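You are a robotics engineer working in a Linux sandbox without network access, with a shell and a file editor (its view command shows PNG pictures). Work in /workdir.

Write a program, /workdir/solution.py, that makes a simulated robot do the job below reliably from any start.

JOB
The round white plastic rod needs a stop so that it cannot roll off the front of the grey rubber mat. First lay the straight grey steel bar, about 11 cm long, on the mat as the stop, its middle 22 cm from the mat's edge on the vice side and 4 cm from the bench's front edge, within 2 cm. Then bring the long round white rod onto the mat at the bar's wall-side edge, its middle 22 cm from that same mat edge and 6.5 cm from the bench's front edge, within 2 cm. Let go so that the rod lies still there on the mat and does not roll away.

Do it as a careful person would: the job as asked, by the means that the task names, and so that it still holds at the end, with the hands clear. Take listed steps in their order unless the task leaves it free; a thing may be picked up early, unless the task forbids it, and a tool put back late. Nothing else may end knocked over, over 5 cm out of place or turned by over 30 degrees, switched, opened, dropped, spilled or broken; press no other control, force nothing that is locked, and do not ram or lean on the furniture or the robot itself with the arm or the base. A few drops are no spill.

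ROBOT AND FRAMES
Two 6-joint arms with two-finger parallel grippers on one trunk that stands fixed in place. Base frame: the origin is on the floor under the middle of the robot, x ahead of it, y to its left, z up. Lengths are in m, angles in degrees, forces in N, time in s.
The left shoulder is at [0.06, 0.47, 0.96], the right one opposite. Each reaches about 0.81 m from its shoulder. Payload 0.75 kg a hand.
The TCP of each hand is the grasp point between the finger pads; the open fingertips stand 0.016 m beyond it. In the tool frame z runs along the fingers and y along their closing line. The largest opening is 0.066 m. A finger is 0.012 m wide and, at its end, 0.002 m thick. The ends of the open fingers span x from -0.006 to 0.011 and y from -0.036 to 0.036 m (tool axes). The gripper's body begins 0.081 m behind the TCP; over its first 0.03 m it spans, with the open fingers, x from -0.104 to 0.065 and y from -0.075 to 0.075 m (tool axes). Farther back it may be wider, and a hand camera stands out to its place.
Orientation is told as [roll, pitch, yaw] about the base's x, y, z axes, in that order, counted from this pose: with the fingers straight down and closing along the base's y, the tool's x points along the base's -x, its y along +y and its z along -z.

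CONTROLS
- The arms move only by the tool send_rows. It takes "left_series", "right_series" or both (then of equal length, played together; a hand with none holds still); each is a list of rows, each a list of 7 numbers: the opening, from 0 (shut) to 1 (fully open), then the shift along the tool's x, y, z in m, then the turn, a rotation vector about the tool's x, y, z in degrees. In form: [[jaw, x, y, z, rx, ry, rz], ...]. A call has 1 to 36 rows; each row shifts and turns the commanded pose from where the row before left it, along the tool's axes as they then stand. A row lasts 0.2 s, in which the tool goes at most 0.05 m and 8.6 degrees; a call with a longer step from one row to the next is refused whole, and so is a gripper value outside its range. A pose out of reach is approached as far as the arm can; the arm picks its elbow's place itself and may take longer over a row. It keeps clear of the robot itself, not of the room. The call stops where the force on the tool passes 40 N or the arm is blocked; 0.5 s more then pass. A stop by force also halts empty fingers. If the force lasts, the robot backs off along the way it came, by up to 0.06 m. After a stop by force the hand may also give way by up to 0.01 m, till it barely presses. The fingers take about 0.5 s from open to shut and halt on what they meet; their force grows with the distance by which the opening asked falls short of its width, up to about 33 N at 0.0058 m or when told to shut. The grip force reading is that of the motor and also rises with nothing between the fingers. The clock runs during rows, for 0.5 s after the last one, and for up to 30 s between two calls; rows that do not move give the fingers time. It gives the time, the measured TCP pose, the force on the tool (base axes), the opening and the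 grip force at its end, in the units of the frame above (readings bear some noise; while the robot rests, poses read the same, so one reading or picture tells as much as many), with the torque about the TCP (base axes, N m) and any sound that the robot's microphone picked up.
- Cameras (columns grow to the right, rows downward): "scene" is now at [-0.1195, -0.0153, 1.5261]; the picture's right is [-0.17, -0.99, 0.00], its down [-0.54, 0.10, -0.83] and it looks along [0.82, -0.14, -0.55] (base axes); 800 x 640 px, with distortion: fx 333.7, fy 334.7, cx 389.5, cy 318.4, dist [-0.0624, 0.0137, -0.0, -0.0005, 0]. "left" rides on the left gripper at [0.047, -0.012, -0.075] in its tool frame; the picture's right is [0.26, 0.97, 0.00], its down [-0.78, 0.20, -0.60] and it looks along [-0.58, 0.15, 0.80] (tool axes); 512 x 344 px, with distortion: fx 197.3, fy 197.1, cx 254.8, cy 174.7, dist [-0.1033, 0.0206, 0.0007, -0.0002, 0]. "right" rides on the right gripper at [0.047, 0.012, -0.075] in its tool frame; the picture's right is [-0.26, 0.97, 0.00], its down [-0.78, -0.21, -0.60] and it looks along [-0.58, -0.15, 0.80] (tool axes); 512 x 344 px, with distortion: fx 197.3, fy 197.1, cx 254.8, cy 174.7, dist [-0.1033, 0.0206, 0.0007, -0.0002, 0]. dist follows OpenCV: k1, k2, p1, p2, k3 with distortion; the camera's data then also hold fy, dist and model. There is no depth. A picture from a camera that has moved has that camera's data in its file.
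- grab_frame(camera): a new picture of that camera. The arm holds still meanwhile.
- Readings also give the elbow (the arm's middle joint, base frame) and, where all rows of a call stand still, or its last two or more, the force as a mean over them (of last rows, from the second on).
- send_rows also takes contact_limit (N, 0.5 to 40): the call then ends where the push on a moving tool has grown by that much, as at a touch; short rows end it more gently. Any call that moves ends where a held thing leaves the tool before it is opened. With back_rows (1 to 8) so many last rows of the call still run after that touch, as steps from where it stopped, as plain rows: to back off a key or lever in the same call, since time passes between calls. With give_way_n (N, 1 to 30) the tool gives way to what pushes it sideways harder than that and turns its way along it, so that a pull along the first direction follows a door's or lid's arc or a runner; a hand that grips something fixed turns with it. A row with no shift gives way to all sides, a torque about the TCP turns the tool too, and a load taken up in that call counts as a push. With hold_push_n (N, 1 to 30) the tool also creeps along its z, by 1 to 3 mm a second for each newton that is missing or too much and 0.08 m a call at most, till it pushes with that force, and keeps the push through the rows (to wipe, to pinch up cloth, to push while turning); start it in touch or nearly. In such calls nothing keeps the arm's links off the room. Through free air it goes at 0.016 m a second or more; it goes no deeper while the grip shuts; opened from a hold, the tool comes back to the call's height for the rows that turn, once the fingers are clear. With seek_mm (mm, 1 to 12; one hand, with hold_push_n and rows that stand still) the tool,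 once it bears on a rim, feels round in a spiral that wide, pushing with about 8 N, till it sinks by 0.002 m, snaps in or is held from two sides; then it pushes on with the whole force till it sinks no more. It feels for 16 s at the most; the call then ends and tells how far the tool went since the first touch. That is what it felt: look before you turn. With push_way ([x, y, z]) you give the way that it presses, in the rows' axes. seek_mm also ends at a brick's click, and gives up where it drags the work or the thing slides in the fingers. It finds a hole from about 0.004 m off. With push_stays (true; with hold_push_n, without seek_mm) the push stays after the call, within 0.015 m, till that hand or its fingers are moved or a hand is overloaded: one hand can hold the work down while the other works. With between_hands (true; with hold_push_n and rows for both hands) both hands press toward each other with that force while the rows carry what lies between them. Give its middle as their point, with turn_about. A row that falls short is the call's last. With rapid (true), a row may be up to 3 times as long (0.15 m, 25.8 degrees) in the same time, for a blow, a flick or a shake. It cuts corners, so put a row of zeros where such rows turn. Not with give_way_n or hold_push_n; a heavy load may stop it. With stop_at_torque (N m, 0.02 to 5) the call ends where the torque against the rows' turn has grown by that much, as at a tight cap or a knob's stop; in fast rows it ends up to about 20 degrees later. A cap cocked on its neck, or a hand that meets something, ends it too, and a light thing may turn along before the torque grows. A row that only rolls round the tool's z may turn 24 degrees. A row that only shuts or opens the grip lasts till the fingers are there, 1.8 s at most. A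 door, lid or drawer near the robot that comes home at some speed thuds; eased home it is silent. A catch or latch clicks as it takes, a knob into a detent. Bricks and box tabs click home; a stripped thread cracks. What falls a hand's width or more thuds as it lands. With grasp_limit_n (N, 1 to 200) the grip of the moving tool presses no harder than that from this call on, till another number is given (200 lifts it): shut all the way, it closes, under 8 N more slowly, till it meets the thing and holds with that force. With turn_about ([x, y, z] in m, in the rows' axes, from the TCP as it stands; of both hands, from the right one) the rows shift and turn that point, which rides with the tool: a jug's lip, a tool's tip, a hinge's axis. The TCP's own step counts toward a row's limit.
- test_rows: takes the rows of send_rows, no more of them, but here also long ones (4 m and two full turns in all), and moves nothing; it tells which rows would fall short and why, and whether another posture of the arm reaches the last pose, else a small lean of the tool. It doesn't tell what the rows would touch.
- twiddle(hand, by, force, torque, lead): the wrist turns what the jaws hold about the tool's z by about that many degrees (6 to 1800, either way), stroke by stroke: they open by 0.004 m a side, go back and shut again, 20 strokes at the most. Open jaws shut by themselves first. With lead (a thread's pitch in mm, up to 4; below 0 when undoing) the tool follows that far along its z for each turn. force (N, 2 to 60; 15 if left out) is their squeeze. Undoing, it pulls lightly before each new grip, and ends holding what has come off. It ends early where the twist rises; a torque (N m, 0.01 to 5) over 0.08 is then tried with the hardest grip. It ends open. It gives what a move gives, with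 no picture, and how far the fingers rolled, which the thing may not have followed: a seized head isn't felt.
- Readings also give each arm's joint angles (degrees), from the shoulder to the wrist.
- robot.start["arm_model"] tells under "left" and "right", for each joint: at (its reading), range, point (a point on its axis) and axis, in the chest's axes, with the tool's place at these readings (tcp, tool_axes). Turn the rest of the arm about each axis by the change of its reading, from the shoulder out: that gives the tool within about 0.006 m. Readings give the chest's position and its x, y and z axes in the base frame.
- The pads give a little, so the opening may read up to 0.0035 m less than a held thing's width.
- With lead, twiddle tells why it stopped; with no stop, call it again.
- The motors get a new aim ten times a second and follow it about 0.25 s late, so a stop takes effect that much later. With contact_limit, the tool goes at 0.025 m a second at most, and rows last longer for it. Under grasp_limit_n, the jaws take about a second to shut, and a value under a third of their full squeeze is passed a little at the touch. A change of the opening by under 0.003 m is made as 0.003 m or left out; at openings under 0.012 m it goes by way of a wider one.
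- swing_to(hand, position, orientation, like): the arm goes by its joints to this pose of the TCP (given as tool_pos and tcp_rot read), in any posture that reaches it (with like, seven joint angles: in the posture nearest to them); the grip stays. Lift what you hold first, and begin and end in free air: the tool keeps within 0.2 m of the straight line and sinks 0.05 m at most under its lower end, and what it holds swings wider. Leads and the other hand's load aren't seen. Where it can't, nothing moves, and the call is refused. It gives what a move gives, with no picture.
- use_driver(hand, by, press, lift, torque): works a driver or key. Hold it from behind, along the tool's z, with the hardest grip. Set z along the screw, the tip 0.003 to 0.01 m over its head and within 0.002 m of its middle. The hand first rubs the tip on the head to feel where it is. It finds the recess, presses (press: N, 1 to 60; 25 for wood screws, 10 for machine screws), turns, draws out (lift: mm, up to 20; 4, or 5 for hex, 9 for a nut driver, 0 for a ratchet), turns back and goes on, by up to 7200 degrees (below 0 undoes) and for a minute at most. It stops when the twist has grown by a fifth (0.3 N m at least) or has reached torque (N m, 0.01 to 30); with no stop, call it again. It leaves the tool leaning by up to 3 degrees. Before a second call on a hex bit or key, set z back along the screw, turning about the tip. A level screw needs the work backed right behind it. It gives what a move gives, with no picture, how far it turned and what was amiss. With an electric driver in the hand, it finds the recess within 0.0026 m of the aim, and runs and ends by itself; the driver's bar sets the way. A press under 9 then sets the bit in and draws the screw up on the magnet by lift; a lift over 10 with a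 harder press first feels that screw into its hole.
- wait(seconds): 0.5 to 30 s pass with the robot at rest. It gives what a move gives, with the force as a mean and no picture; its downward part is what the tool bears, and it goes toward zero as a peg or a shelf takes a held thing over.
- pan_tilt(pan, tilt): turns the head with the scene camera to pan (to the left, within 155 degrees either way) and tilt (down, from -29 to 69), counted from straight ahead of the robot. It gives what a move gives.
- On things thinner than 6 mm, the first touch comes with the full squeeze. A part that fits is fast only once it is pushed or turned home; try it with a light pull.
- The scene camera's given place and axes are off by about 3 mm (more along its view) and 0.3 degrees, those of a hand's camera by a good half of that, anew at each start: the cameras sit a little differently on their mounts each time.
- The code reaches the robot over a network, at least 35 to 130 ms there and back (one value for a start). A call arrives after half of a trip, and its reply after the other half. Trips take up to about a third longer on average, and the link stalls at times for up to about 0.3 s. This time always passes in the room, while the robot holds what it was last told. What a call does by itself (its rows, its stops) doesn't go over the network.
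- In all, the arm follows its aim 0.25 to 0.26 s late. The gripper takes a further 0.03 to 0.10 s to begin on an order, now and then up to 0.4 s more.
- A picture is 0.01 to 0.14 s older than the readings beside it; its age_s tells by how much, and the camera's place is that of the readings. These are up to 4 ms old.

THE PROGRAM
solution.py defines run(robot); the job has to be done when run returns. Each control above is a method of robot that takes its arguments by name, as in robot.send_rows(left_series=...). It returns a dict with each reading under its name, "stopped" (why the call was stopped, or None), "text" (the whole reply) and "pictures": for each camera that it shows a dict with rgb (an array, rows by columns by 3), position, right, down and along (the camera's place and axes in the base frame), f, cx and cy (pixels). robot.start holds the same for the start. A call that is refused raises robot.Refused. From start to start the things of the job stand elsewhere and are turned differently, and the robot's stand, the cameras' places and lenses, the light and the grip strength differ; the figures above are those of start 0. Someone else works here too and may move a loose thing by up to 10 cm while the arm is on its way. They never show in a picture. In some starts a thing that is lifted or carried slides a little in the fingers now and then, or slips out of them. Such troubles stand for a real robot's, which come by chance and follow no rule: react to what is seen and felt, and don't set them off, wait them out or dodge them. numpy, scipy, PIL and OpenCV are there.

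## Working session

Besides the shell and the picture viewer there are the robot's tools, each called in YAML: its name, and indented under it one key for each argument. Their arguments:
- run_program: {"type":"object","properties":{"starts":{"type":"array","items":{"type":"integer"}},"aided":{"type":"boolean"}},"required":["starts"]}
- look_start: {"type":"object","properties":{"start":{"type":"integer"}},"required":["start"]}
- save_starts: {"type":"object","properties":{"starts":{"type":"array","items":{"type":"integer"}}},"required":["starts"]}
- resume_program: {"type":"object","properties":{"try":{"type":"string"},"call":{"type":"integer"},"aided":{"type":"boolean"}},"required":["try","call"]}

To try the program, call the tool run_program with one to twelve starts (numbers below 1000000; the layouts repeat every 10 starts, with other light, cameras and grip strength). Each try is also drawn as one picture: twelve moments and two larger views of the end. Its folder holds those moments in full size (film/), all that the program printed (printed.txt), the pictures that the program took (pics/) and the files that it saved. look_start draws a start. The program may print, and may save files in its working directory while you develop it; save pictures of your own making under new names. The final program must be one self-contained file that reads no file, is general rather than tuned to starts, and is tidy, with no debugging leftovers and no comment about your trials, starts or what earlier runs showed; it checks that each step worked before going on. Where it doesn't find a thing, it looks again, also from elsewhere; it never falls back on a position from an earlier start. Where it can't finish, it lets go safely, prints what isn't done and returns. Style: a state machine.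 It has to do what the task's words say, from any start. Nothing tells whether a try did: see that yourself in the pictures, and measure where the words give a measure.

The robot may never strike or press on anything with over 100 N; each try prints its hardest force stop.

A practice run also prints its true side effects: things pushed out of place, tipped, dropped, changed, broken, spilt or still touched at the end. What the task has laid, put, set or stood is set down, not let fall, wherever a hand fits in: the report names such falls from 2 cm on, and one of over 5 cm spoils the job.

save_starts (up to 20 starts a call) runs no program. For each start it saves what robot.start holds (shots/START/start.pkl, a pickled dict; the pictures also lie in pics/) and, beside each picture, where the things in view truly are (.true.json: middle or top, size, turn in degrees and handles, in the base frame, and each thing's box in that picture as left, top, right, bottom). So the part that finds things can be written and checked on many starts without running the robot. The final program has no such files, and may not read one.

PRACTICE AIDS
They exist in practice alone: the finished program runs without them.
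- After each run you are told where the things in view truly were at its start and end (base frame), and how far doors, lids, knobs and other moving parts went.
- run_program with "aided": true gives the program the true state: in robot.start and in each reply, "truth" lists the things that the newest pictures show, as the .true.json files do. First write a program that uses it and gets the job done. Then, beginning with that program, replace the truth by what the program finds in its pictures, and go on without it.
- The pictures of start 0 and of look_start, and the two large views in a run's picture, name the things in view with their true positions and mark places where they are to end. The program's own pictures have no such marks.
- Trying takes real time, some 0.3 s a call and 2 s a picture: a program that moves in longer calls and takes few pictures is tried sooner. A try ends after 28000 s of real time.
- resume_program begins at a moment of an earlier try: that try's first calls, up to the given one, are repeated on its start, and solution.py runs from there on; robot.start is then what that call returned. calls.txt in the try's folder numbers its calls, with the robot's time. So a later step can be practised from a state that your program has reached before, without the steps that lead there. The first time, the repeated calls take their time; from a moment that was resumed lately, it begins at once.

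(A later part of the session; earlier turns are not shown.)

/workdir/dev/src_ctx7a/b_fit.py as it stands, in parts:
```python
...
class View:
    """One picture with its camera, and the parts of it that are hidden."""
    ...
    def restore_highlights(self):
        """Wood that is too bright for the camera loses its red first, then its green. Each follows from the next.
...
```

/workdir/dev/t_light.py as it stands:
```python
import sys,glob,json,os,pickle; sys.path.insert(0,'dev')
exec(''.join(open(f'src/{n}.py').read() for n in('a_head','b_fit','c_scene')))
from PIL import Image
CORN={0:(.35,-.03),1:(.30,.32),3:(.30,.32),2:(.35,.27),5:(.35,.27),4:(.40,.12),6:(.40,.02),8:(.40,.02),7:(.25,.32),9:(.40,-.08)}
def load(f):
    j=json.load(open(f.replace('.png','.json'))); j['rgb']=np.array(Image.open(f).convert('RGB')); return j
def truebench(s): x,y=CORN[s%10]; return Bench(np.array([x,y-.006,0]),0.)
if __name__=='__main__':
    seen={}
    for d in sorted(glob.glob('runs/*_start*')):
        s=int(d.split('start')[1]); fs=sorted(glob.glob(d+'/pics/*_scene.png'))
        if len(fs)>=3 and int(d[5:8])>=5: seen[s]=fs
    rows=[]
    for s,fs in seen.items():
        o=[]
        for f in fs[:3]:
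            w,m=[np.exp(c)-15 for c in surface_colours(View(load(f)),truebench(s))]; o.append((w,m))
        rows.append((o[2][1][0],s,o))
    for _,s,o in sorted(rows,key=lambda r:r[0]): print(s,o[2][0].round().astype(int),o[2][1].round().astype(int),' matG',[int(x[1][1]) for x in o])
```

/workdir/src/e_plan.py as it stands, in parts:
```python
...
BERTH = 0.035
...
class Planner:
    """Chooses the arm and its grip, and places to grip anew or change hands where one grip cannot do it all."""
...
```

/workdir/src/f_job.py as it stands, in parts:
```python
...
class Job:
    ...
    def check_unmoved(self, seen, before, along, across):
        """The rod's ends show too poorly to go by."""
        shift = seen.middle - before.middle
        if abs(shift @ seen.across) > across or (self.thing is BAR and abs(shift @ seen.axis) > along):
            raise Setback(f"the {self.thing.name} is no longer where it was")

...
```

run_program:
  starts: [82,88,80]

```text
start 82: the program ran to its end; ended at 180 s after 126 calls; force stops 0; side effects: none; picture: runs/027_start82/film.png
truly, at the start (base frame, m): tarnished steel bar middle [0.46, 0.351, 0.889], turned -90.0 degrees; rubber bench mat top [0.425, -0.01, 0.888], turned -90.0 degrees; long white rod middle [0.386, 0.403, 0.884], turned -90.0 degrees; aluminium workpiece middle [0.33, 0.585, 1.023], turned -90.0 degrees; vice jaw middle [0.318, 0.588, 0.955], slid to -0.0004 (shut -0.036, open 0.07); vice handle middle [0.224, 0.588, 0.933], turned to -39.4 degrees (shut 0.0, open 360.0); air hose middle [0.636, -0.461, 0.905]; vice tommy bar middle [0.221, 0.63, 0.882], slid to -0.0 (shut 0.0, open 0.132); fine buffing disc middle [0.535, 0.307, 0.909], turned -12.0 degrees; grinder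 spindle middle [0.531, 0.286, 0.909], turned to 0.0 degrees (shut 0.0, open 360.0); red shop rag middle [0.667, -0.575, 0.891], its own corners [[0.568, -0.574, 0.882], [0.614, -0.6, 0.881], [0.766, -0.657, 0.883], [0.724, -0.462, 0.881]], 52% lying open; rag can lid middle [0.65, 0.49, 1.064], turned -90.0 degrees; throttle lever middle [0.501, 0.151, 0.942], turned to -0.0 degrees (shut 0.0, open 10.0); air die grinder middle [0.502, 0.157, 0.912], turned -12.0 degrees; stainless rag can middle [0.65, 0.49, 0.971], turned -90.0 degrees; throttle safety catch middle [0.493, 0.113, 0.948], turned to -0.0 degrees (shut 0.0, open 65.0)
truly, at the end (base frame, m): tarnished steel bar middle [0.391, 0.046, 0.897], turned -90.0 degrees; rubber bench mat top [0.425, -0.01, 0.888], turned -90.0 degrees; long white rod middle [0.415, 0.047, 0.892], turned -90.0 degrees; aluminium workpiece middle [0.33, 0.585, 1.023], turned -90.0 degrees; vice jaw middle [0.318, 0.588, 0.955], slid to -0.0004 (shut -0.036, open 0.07); vice handle middle [0.224, 0.588, 0.933], turned to -39.4 degrees (shut 0.0, open 360.0); vice tommy bar middle [0.221, 0.63, 0.882], slid to -0.0 (shut 0.0, open 0.132); rag can lid middle [0.65, 0.49, 1.064], turned -90.0 degrees; fine buffing disc middle [0.535, 0.307, 0.909], turned -12.0 degrees; grinder spindle middle [0.531, 0.286, 0.909], turned to 0.0 degrees (shut 0.0, open 360.0); stainless rag can middle [0.65, 0.49, 0.971], turned -90.0 degrees; air hose middle [0.636, -0.461, 0.905]; throttle lever middle [0.501, 0.151, 0.942], turned to -0.0 degrees (shut 0.0, open 10.0); air die grinder middle [0.502, 0.157, 0.912], turned -12.0 degrees; chalk jar lid middle [0.643, 0.621, 0.933], turned -90.0 degrees
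truly, parts that move: vice jaw slides from -36 (shut) to 70 (open) mm: -0.4 at the start, -0.4 to -0.4 on the way, -0.4 at the end; vice handle turns from 0 (shut) to 360 (open) degrees: -39.4 at the start, -39.4 to -39.4 on the way, -39.4 at the end; vice tommy bar slides from 0 (shut) to 132 (open) mm: -0 at the start, -0 to -0 on the way, -0 at the end; grinder spindle turns from 0 (shut) to 360 (open) degrees: 0 at the start, 0 to 0 on the way, 0 at the end; throttle lever turns from 0 (shut) to 10 (open) degrees: -0 at the start, -0 to -0 on the way, -0 at the end; throttle safety catch turns from 0 (shut) to 65 (open) degrees: -0 at the start, -0 to -0 on the way, -0 at the end; lamp power switch turns from -14 (shut) to 14 (open) degrees: 14 at the start, 14 to 14 on the way, 14 at the end; coupler locking sleeve slides from 0 (shut) to 5 (open) mm: -0 at the start, -0 to -0 on the way, -0 at the end
Done: the bar lies on the mat as the stop, and the rod lies still at its wall side.

start 88: the program ran to its end; ended at 308 s after 206 calls; force stops 1, the hardest at 40 N; side effects: none; picture: runs/027_start88/film.png
truly, at the start (base frame, m): tarnished steel bar middle [0.45, 0.152, 0.889], turned -90.0 degrees; rubber bench mat top [0.475, -0.26, 0.888], turned -90.0 degrees; long white rod middle [0.42, 0.109, 0.884], turned -90.0 degrees; aluminium workpiece middle [0.38, 0.335, 1.023], turned -90.0 degrees; vice jaw middle [0.368, 0.338, 0.955], slid to -0.0004 (shut -0.036, open 0.07); vice handle middle [0.274, 0.338, 0.933], turned to -39.4 degrees (shut 0.0, open 360.0); fine buffing disc middle [0.585, 0.057, 0.909], turned -12.0 degrees; grinder spindle middle [0.581, 0.036, 0.909], turned to 0.0 degrees (shut 0.0, open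 360.0); throttle safety catch middle [0.543, -0.137, 0.948], turned to -0.0 degrees (shut 0.0, open 65.0); air hose coupler middle [0.53, -0.197, 0.908], turned -12.0 degrees; coupler locking sleeve middle [0.534, -0.176, 0.908], slid to -0.0 (shut 0.0, open 0.005); throttle lever middle [0.551, -0.099, 0.942], turned to -0.0 degrees (shut 0.0, open 10.0); vice tommy bar middle [0.271, 0.38, 0.882], slid to -0.0 (shut 0.0, open 0.132); air die grinder middle [0.552, -0.093, 0.912], turned -12.0 degrees; lamp power switch middle [0.379, -0.1, 0.767], turned to 14.0 degrees (shut -14.0, open 14.0); steel bushing middle [0.675, 0.038, 0.888], turned -90.0 degrees
truly, at the end (base frame, m): tarnished steel bar middle [0.441, -0.2, 0.897], turned -91.0 degrees; rubber bench mat top [0.475, -0.26, 0.888], turned -90.0 degrees; long white rod middle [0.464, -0.2, 0.892], turned -91.0 degrees; aluminium workpiece middle [0.38, 0.335, 1.023], turned -90.0 degrees; vice jaw middle [0.368, 0.338, 0.955], slid to -0.0004 (shut -0.036, open 0.07); vice handle middle [0.274, 0.338, 0.933], turned to -39.4 degrees (shut 0.0, open 360.0); vice tommy bar middle [0.271, 0.38, 0.882], slid to -0.0 (shut 0.0, open 0.132); air hose coupler middle [0.53, -0.197, 0.908], turned -12.0 degrees
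truly, parts that move: vice jaw slides from -36 (shut) to 70 (open) mm: -0.4 at the start, -0.4 to -0.4 on the way, -0.4 at the end; vice handle turns from 0 (shut) to 360 (open) degrees: -39.4 at the start, -39.4 to -39.4 on the way, -39.4 at the end; grinder spindle turns from 0 (shut) to 360 (open) degrees: 0 at the start, 0 to 0 on the way, 0 at the end; throttle safety catch turns from 0 (shut) to 65 (open) degrees: -0 at the start, -0 to -0 on the way, -0 at the end; coupler locking sleeve slides from 0 (shut) to 5 (open) mm: -0 at the start, -0 to -0 on the way, -0 at the end; throttle lever turns from 0 (shut) to 10 (open) degrees: -0 at the start, -0 to -0 on the way, -0 at the end; vice tommy bar slides from 0 (shut) to 132 (open) mm: -0 at the start, -0 to -0 on the way, -0 at the end; lamp power switch turns from -14 (shut) to 14 (open) degrees: 14 at the start, 14 to 14 on the way, 14 at the end
APPROACH: the hand's camera does not find the steel bar where it was
CARRY: the left arm was stopped: stopped in row 4 (left hand): the force on the tool passed its limit at 40 N (the readings are from after the stop); the commanded pose is now the measured one
Done: the bar lies on the mat as the stop, and the rod lies still at its wall side.

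start 80: the program ran to its end; ended at 324 s after 208 calls; force stops 0; side effects: none; picture: runs/027_start80/film.png
truly, at the start (base frame, m): tarnished steel bar middle [0.451, 0.075, 0.889], turned -90.0 degrees; rubber bench mat top [0.425, -0.31, 0.888], turned -90.0 degrees; long white rod middle [0.376, 0.1, 0.884], turned -90.0 degrees; throttle safety catch middle [0.493, -0.187, 0.948], turned to -0.0 degrees (shut 0.0, open 65.0); aluminium workpiece middle [0.33, 0.285, 1.023], turned -90.0 degrees; air hose coupler middle [0.48, -0.247, 0.908], turned -12.0 degrees; coupler locking sleeve middle [0.484, -0.226, 0.908], slid to -0.0 (shut 0.0, open 0.005); vice jaw middle [0.318, 0.288, 0.955], slid to -0.0004 (shut -0.036, open 0.07); throttle lever middle [0.501, -0.149, 0.942], turned to -0.0 degrees (shut 0.0, open 10.0); vice handle middle [0.224, 0.288, 0.933], turned to -39.4 degrees (shut 0.0, open 360.0); air die grinder middle [0.502, -0.144, 0.912], turned -12.0 degrees; fine buffing disc middle [0.535, 0.007, 0.909], turned -12.0 degrees; grinder spindle middle [0.531, -0.014, 0.909], turned to 0.0 degrees (shut 0.0, open 360.0); vice tommy bar middle [0.222, 0.33, 0.882], slid to -0.0 (shut 0.0, open 0.132); rubber bench mat middle [0.58, -0.395, 0.884], turned -91.0 degrees; lamp power switch middle [0.329, -0.15, 0.767], turned to 14.0 degrees (shut -14.0, open 14.0)
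truly, at the end (base frame, m): tarnished steel bar middle [0.389, -0.248, 0.897], turned -91.0 degrees; rubber bench mat top [0.425, -0.31, 0.888], turned -90.0 degrees; long white rod middle [0.408, -0.253, 0.892], turned -89.0 degrees; aluminium workpiece middle [0.33, 0.285, 1.023], turned -90.0 degrees; vice jaw middle [0.318, 0.288, 0.955], slid to -0.0004 (shut -0.036, open 0.07); vice handle middle [0.224, 0.288, 0.933], turned to -39.4 degrees (shut 0.0, open 360.0); vice tommy bar middle [0.222, 0.33, 0.882], slid to -0.0 (shut 0.0, open 0.132); air hose coupler middle [0.48, -0.247, 0.908], turned -12.0 degrees; coupler locking sleeve middle [0.484, -0.226, 0.908], slid to -0.0 (shut 0.0, open 0.005); rubber bench mat middle [0.58, -0.395, 0.884], turned -91.0 degrees; throttle safety catch middle [0.493, -0.187, 0.948], turned to -0.0 degrees (shut 0.0, open 65.0); chalk jar lid middle [0.643, 0.321, 0.933], turned -90.0 degrees; throttle lever middle [0.501, -0.149, 0.942], turned to -0.0 degrees (shut 0.0, open 10.0)
truly, parts that move: throttle safety catch turns from 0 (shut) to 65 (open) degrees: -0 at the start, -0 to -0 on the way, -0 at the end; coupler locking sleeve slides from 0 (shut) to 5 (open) mm: -0 at the start, -0 to -0 on the way, -0 at the end; vice jaw slides from -36 (shut) to 70 (open) mm: -0.4 at the start, -0.4 to -0.4 on the way, -0.4 at the end; throttle lever turns from 0 (shut) to 10 (open) degrees: -0 at the start, -0 to -0 on the way, -0 at the end; vice handle turns from 0 (shut) to 360 (open) degrees: -39.4 at the start, -39.4 to -39.4 on the way, -39.4 at the end; grinder spindle turns from 0 (shut) to 360 (open) degrees: 0 at the start, 0 to 0 on the way, 0 at the end; vice tommy bar slides from 0 (shut) to 132 (open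) mm: -0 at the start, -0 to -0 on the way, -0 at the end; lamp power switch turns from -14 (shut) to 14 (open) degrees: 14 at the start, 14 to 14 on the way, 14 at the end
APPROACH: the hand's camera does not find the steel bar where it was
Done: the bar lies on the mat as the stop, and the rod lies still at its wall side.
```

resume_program:
  try: "022_start82"
  call: 20

```text
start 82: the program ran to its end; ended at 369 s after 234 calls; force stops 0; side effects: none; picture: runs/028_start82/film.png
truly, at the start (base frame, m): tarnished steel bar middle [0.46, 0.351, 0.889], turned -90.0 degrees; rubber bench mat top [0.425, -0.01, 0.888], turned -90.0 degrees; long white rod middle [0.386, 0.403, 0.884], turned -90.0 degrees; aluminium workpiece middle [0.33, 0.585, 1.023], turned -90.0 degrees; vice jaw middle [0.318, 0.588, 0.955], slid to -0.0004 (shut -0.036, open 0.07); vice handle middle [0.224, 0.588, 0.933], turned to -39.4 degrees (shut 0.0, open 360.0); air hose middle [0.636, -0.461, 0.905]; vice tommy bar middle [0.221, 0.63, 0.882], slid to -0.0 (shut 0.0, open 0.132); fine buffing disc middle [0.535, 0.307, 0.909], turned -12.0 degrees; grinder spindle middle [0.531, 0.286, 0.909], turned to 0.0 degrees (shut 0.0, open 360.0); red shop rag middle [0.667, -0.575, 0.891], its own corners [[0.568, -0.574, 0.882], [0.614, -0.6, 0.881], [0.766, -0.657, 0.883], [0.724, -0.462, 0.881]], 52% lying open; rag can lid middle [0.65, 0.49, 1.064], turned -90.0 degrees; throttle lever middle [0.501, 0.151, 0.942], turned to -0.0 degrees (shut 0.0, open 10.0); air die grinder middle [0.502, 0.157, 0.912], turned -12.0 degrees; stainless rag can middle [0.65, 0.49, 0.971], turned -90.0 degrees; throttle safety catch middle [0.493, 0.113, 0.948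], turned to -0.0 degrees (shut 0.0, open 65.0)
truly, at the end (base frame, m): tarnished steel bar middle [0.39, 0.049, 0.897], turned -88.0 degrees; rubber bench mat top [0.425, -0.01, 0.888], turned -90.0 degrees; long white rod middle [0.412, 0.045, 0.892], turned -88.0 degrees; aluminium workpiece middle [0.33, 0.585, 1.023], turned -90.0 degrees; vice jaw middle [0.318, 0.588, 0.955], slid to -0.0004 (shut -0.036, open 0.07); vice handle middle [0.224, 0.588, 0.933], turned to -39.4 degrees (shut 0.0, open 360.0); vice tommy bar middle [0.221, 0.63, 0.882], slid to -0.0 (shut 0.0, open 0.132); rag can lid middle [0.65, 0.49, 1.064], turned -90.0 degrees; fine buffing disc middle [0.535, 0.307, 0.909], turned -12.0 degrees; grinder spindle middle [0.531, 0.286, 0.909], turned to 0.0 degrees (shut 0.0, open 360.0); stainless rag can middle [0.65, 0.49, 0.971], turned -90.0 degrees; air hose middle [0.636, -0.461, 0.905]; throttle lever middle [0.501, 0.151, 0.942], turned to -0.0 degrees (shut 0.0, open 10.0); air die grinder middle [0.502, 0.157, 0.912], turned -12.0 degrees; chalk jar lid middle [0.643, 0.621, 0.933], turned -90.0 degrees
truly, parts that move: vice jaw slides from -36 (shut) to 70 (open) mm: -0.4 at the start, -0.4 to -0.4 on the way, -0.4 at the end; vice handle turns from 0 (shut) to 360 (open) degrees: -39.4 at the start, -39.4 to -39.4 on the way, -39.4 at the end; vice tommy bar slides from 0 (shut) to 132 (open) mm: -0 at the start, -0 to -0 on the way, -0 at the end; grinder spindle turns from 0 (shut) to 360 (open) degrees: 0 at the start, 0 to 0 on the way, 0 at the end; throttle lever turns from 0 (shut) to 10 (open) degrees: -0 at the start, -0 to -0 on the way, -0 at the end; throttle safety catch turns from 0 (shut) to 65 (open) degrees: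 -0 at the start, -0 to -0 on the way, -0 at the end; lamp power switch turns from -14 (shut) to 14 (open) degrees: 14 at the start, 14 to 14 on the way, 14 at the end; coupler locking sleeve slides from 0 (shut) to 5 (open) mm: -0 at the start, -0 to -0 on the way, -0 at the end
CARRY: the left arm was stopped: stopped in row 7 (left hand): the held thing left the tool; the commanded pose is now the measured one
CARRY: the left arm was stopped: stopped in row 7 (left hand): the held thing left the tool; the commanded pose is now the measured one
CARRY: the left arm was stopped: stopped in row 7 (left hand): the held thing left the tool; the commanded pose is now the measured one
CARRY: the left arm was stopped: stopped in row 5 (left hand): the held thing left the tool; the commanded pose is now the measured one
Done: the bar lies on the mat as the stop, and the rod lies still at its wall side.
```

```bash
cd /workdir && python dev/rep.py runs/027_start88 m 0 110 | grep -v STEP | cut -c1-160 | head -90
```

```text
0 STOW
1     l free [-72.1 104.7 237.5] err [ -0.9   1.7   7.5  -0.9  -0.8  -0.0] w65.9 Fz -13.9 
2     l free [-121.4 451.9 263.3] err [ -1.5   1.8   3.4  -1.1  -0.9   0.2] w65.9 Fz 7.8 
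4     r free [-121.1 -490.8 263.8] err [ -1.2  -0.9   3.9   0.8  -0.8  -0.1] w65.9 Fz 8.9 
5 SURVEY
9   survey [  2.4  -8.0] | bar [ 51.6 138.6] -90.7 s1.06 | rod [ 23.1  95.6] -90.5 s1.64
9 PLAN
9   >> steel bar left off 0.00 lean 32 tilt 6 -10 to [ 0.034 -0.075]
9 APPROACH
10     l free [ 56.2 137.4 226.9] err [  0.7   1.5  -3.1   0.4   0.2   0.2] w65.9 Fz -9.8 
11     l free [ 53.3 147.4 106.5] err [ -1.5  -1.3  -1.5   0.3   0.3  -0.1] w65.9 Fz 6.2 
12   fit bar 0.60 [ -9.5   5.2   4.3   4.1  -0.7   0.4] at [ 48.7 121.2] -86.4 
14     l free [ 50.2 127.4  56.4] err [  0.5   0.8  -1.6   0.1   0.1  -0.2] w32.0 Fz 7.0 
15   fit bar 0.09 [ 26.8  10.3  -0.1  -0.6  -1.4  -0.4] at [ 36.7 147.3] -86.5 
15   >> APPROACH: the hand's camera does not find the steel bar where it was
15 RECOVER
16     l free [ 50.0 126.6  82.8] err [ -0.2  -0.8  -3.6   0.2   0.0  -0.5] w32.0 Fz -8.7 
16 STOW
17     l free [ 50.2 127.2 228.9] err [  0.2   0.6  -1.1   0.2  -0.1   0.1] w32.0 Fz -11.3 
18     l free [-119.3 448.5 259.5] err [  0.6  -1.6  -0.4  -0.1   0.0  -0.2] w65.9 Fz 6.9 
19 SURVEY
21   survey [  2.4  -8.0] | bar [126.2  76.7] -89.5 s1.10 | rod [ 22.9  95.5] -90.4 s1.53
21 PLAN
21   >> steel bar left off 0.00 lean 34 tilt 0 -10 to [ 0.034 -0.075]
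21 APPROACH
22     l free [ 66.1 109.1 230.5] err [ -0.4   0.5   0.5   0.1   0.1  -0.1] w65.9 Fz -9.0 
23     l free [127.9  85.1 119.2] err [ -0.5  -0.8   0.5   0.2   0.1  -0.0] w65.9 Fz -3.3 
24   fit bar 0.63 [-13.5   6.1   2.5   2.6  -3.8  -0.4] at [122.6  55.1] -87.0 
26     l free [123.1  59.4  57.1] err [  0.8  -0.5   0.4  -0.1  -0.3   0.1] w41.0 Fz 4.9 
27   fit bar 0.65 [  6.8  -4.1   1.1   1.9   0.5   0.0] at [126.3  62.1] -85.9 
28     l free [126.6  67.0  54.9] err [  0.6   0.1  -1.8  -0.0   0.1  -0.0] w41.0 Fz -0.3 
29   fit bar 0.58 [  6.8  -0.6  -0.1   2.9   1.5  -0.1] at [126.4  68.9] -86.0 
29 GRASP
30     l free [127.2  72.9  40.2] err [  1.1  -0.8   5.5  -0.3  -0.2   0.0] w41.0 Fz 0.0 
31     l free [126.3  73.5  33.3] err [  0.2  -0.2  -1.4  -0.0   0.1   0.1] w41.0 Fz 6.2 
37 CARRY
38     l free [126.3  74.7  50.7] err [ -0.9   0.8  -2.7   0.3   0.3  -0.1] w24.8 Fz -13.8 
39     l free [ 79.5  74.8  50.6] err [  0.1   0.6  -2.8   0.1  -0.2  -0.1] w24.8 Fz -7.4 
40     l free [ 78.7  35.3  56.4] err [ -0.5  -0.1   3.0   0.2  -0.2  -0.1] w24.8 Fz -3.7 
41     l free [ 78.1  -2.7  54.9] err [ -0.9   0.6   1.5   0.1  -0.2   0.0] w24.8 Fz -6.8 
42     l free [ 66.1 -61.4  55.4] err [ -0.6   0.1   2.0  -0.5   0.1  -0.2] w24.8 Fz -5.0 
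43     l free [ 55.1 -63.6  42.1] err [ 23.9  12.9 -11.3   0.9   1.2   0.1] w24.8 Fz -6.5 
43   >> CARRY: the left arm was stopped: stopped in row 4 (left hand): the force on the tool passed its limit at 40 N (the readings are from after the stop); th
43 RECOVER
47     l free [ 59.9 -67.6 113.7] err [  0.6  -1.9  26.0  -2.2  -1.7   0.1] w36.7 Fz -8.4 
47 STOW
48     l free [ 13.4 -15.1 250.5] err [ -2.3   3.3  20.5  -1.8  -1.4  -0.1] w36.7 Fz -8.0 
49     l free [-122.6 454.5 256.3] err [ -2.7   4.4  -3.6  -2.0  -0.9   0.4] w65.9 Fz 6.9 
50 SURVEY
52   survey [  2.3  -7.0] | bar [ 59.5 -65.0] -91.4 s1.36 | rod [ 23.0  93.2] -90.1 s1.54
52 PLAN
52   >> steel bar right off 0.00 lean 18 tilt 3 0 to [ 0.043 -0.216]
52 APPROACH
53     r free [  3.5 -128.6 230.7] err [ -0.2  -1.9   0.7  -0.2  -0.3  -0.3] w65.9 Fz -13.9 
54     r free [ 58.5 -86.8 139.5] err [ -1.7   2.6  -0.2  -0.3   0.1  -0.2] w65.9 Fz -6.8 
55   fit bar 0.74 [ -1.3  -4.3  -2.4  -1.1  -1.7  -0.0] at [ 57.6 -70.6] -93.7 
57     r free [ 57.1 -71.6  68.2] err [  0.4   1.6   2.5   0.5   0.2   0.0] w41.0 Fz 7.8 
58   fit bar 0.74 [ -4.1   0.1  -0.0  -2.9  -2.4  -0.6] at [ 58.0 -66.4] -93.7 
59     r free [ 60.3 -67.5  68.0] err [  3.3   1.6   2.3   0.6  -0.7   0.0] w41.0 Fz -4.2 
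60     r free [ 57.3 -68.7  65.2] err [  0.3   0.4  -0.5  -0.2  -0.1   0.0] w41.0 Fz 5.3 
61   fit bar 0.73 [ -1.5   0.3  -0.1  -3.1  -2.9  -0.0] at [ 58.3 -64.9] -93.8 
61 GRASP
62     r free [ 56.8 -66.1  45.1] err [ -0.6   1.4   1.4   0.4   0.0  -0.1] w41.0 Fz 7.0 
72 CARRY
73     r free [ 57.2 -67.9  41.9] err [ -0.9  -0.8  -4.7  -0.5   0.3   0.3] w24.8 Fz -14.1 
74     r free [ 57.5 -67.2  48.0] err [  0.1  -0.1   1.4   0.1  -0.1   0.2] w24.8 Fz -7.6 
75     r free [ 58.3 -72.3  48.6] err [  0.1   0.0   2.0  -0.1  -0.3   0.1] w24.8 Fz -7.8 
76     r free [ 51.7 -120.3  44.4] err [ -0.5   0.6  -2.2  -0.1  -0.1  -0.2] w24.8 Fz -4.1 
77     r free [ 46.1 -168.4  45.6] err [ -0.2   1.2  -1.0  -0.2  -0.1   0.2] w24.8 Fz -4.6 
78     r free [ 40.4 -218.2  46.2] err [  0.1   0.0  -0.4   0.2  -0.1   0.2] w24.8 Fz -6.6 
78 SET_DOWN
79     r free [ 39.9 -218.4  46.4] err [ -0.4  -0.2   1.4   0.2   0.2  -0.3] w24.8 Fz -5.9 
88 RELEASE
90     r free [ 41.0 -219.6  62.3] err [ -0.1  -1.1  -0.8  -0.2  -0.2  -0.2] w36.7 Fz -9.7 
90 STOW
91     r free [ 40.9 -219.6 229.2] err [ -0.1   0.0  -0.8   0.0   0.1   0.0] w36.7 Fz -11.8 
92     r free [-121.7 -489.7 260.3] err [ -1.8   0.2   0.4   0.2  -0.2  -0.1] w65.9 Fz 9.5 
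93 SURVEY
95   survey [  2.4  -8.0] | bar [ 39.7 -215.3] -90.5 s1.31 | rod [ 22.9  94.2] -90.0 s1.54
95 PLAN
95   >> white rod left off 0.00 lean 24 tilt 0 -3 to [ 0.034 -0.025]
95 APPROACH
96     l free [ 23.7  92.7 227.6] err [  1.7  -1.8  -2.4   0.2   0.4   0.5] w65.9 Fz -11.2 
97     l free [ 24.1 101.9 126.1] err [ -1.2  -3.8  -5.0   0.4   0.9   0.1] w65.9 Fz 3.4 
98   fit rod 0.68 [-18.5  10.8   3.4  -1.3  -3.1  -0.0] at [ 14.5  67.7] -86.6 
100     l free [ 13.8  72.0  57.1] err [ -0.4  -1.5   0.0  -0.4  -0.1   0.3] w24.1 Fz 6.9 
101   fit rod 0.72 [  3.8  -4.9   1.6  -2.1  -2.4  -0.0] at [ 19.2  71.7] -85.0 
102     l free [ 15.1  75.5  53.7] err [ -3.9   1.6  -3.4   0.9   0.6  -0.7] w24.1 Fz -3.0 
103     l free [ 17.4  72.8  54.9] err [ -1.6  -1.1  -2.2   0.2   0.5   0.3] w24.1 Fz 0.6 
104   fit rod 0.70 [ -4.8  -0.3   0.3  -3.5  -5.0   0.1] at [ 20.2  63.4] -84.7 
```

```bash
cd /workdir && cp -r src dev/src_ctx7b
```

```text
(no output)
```

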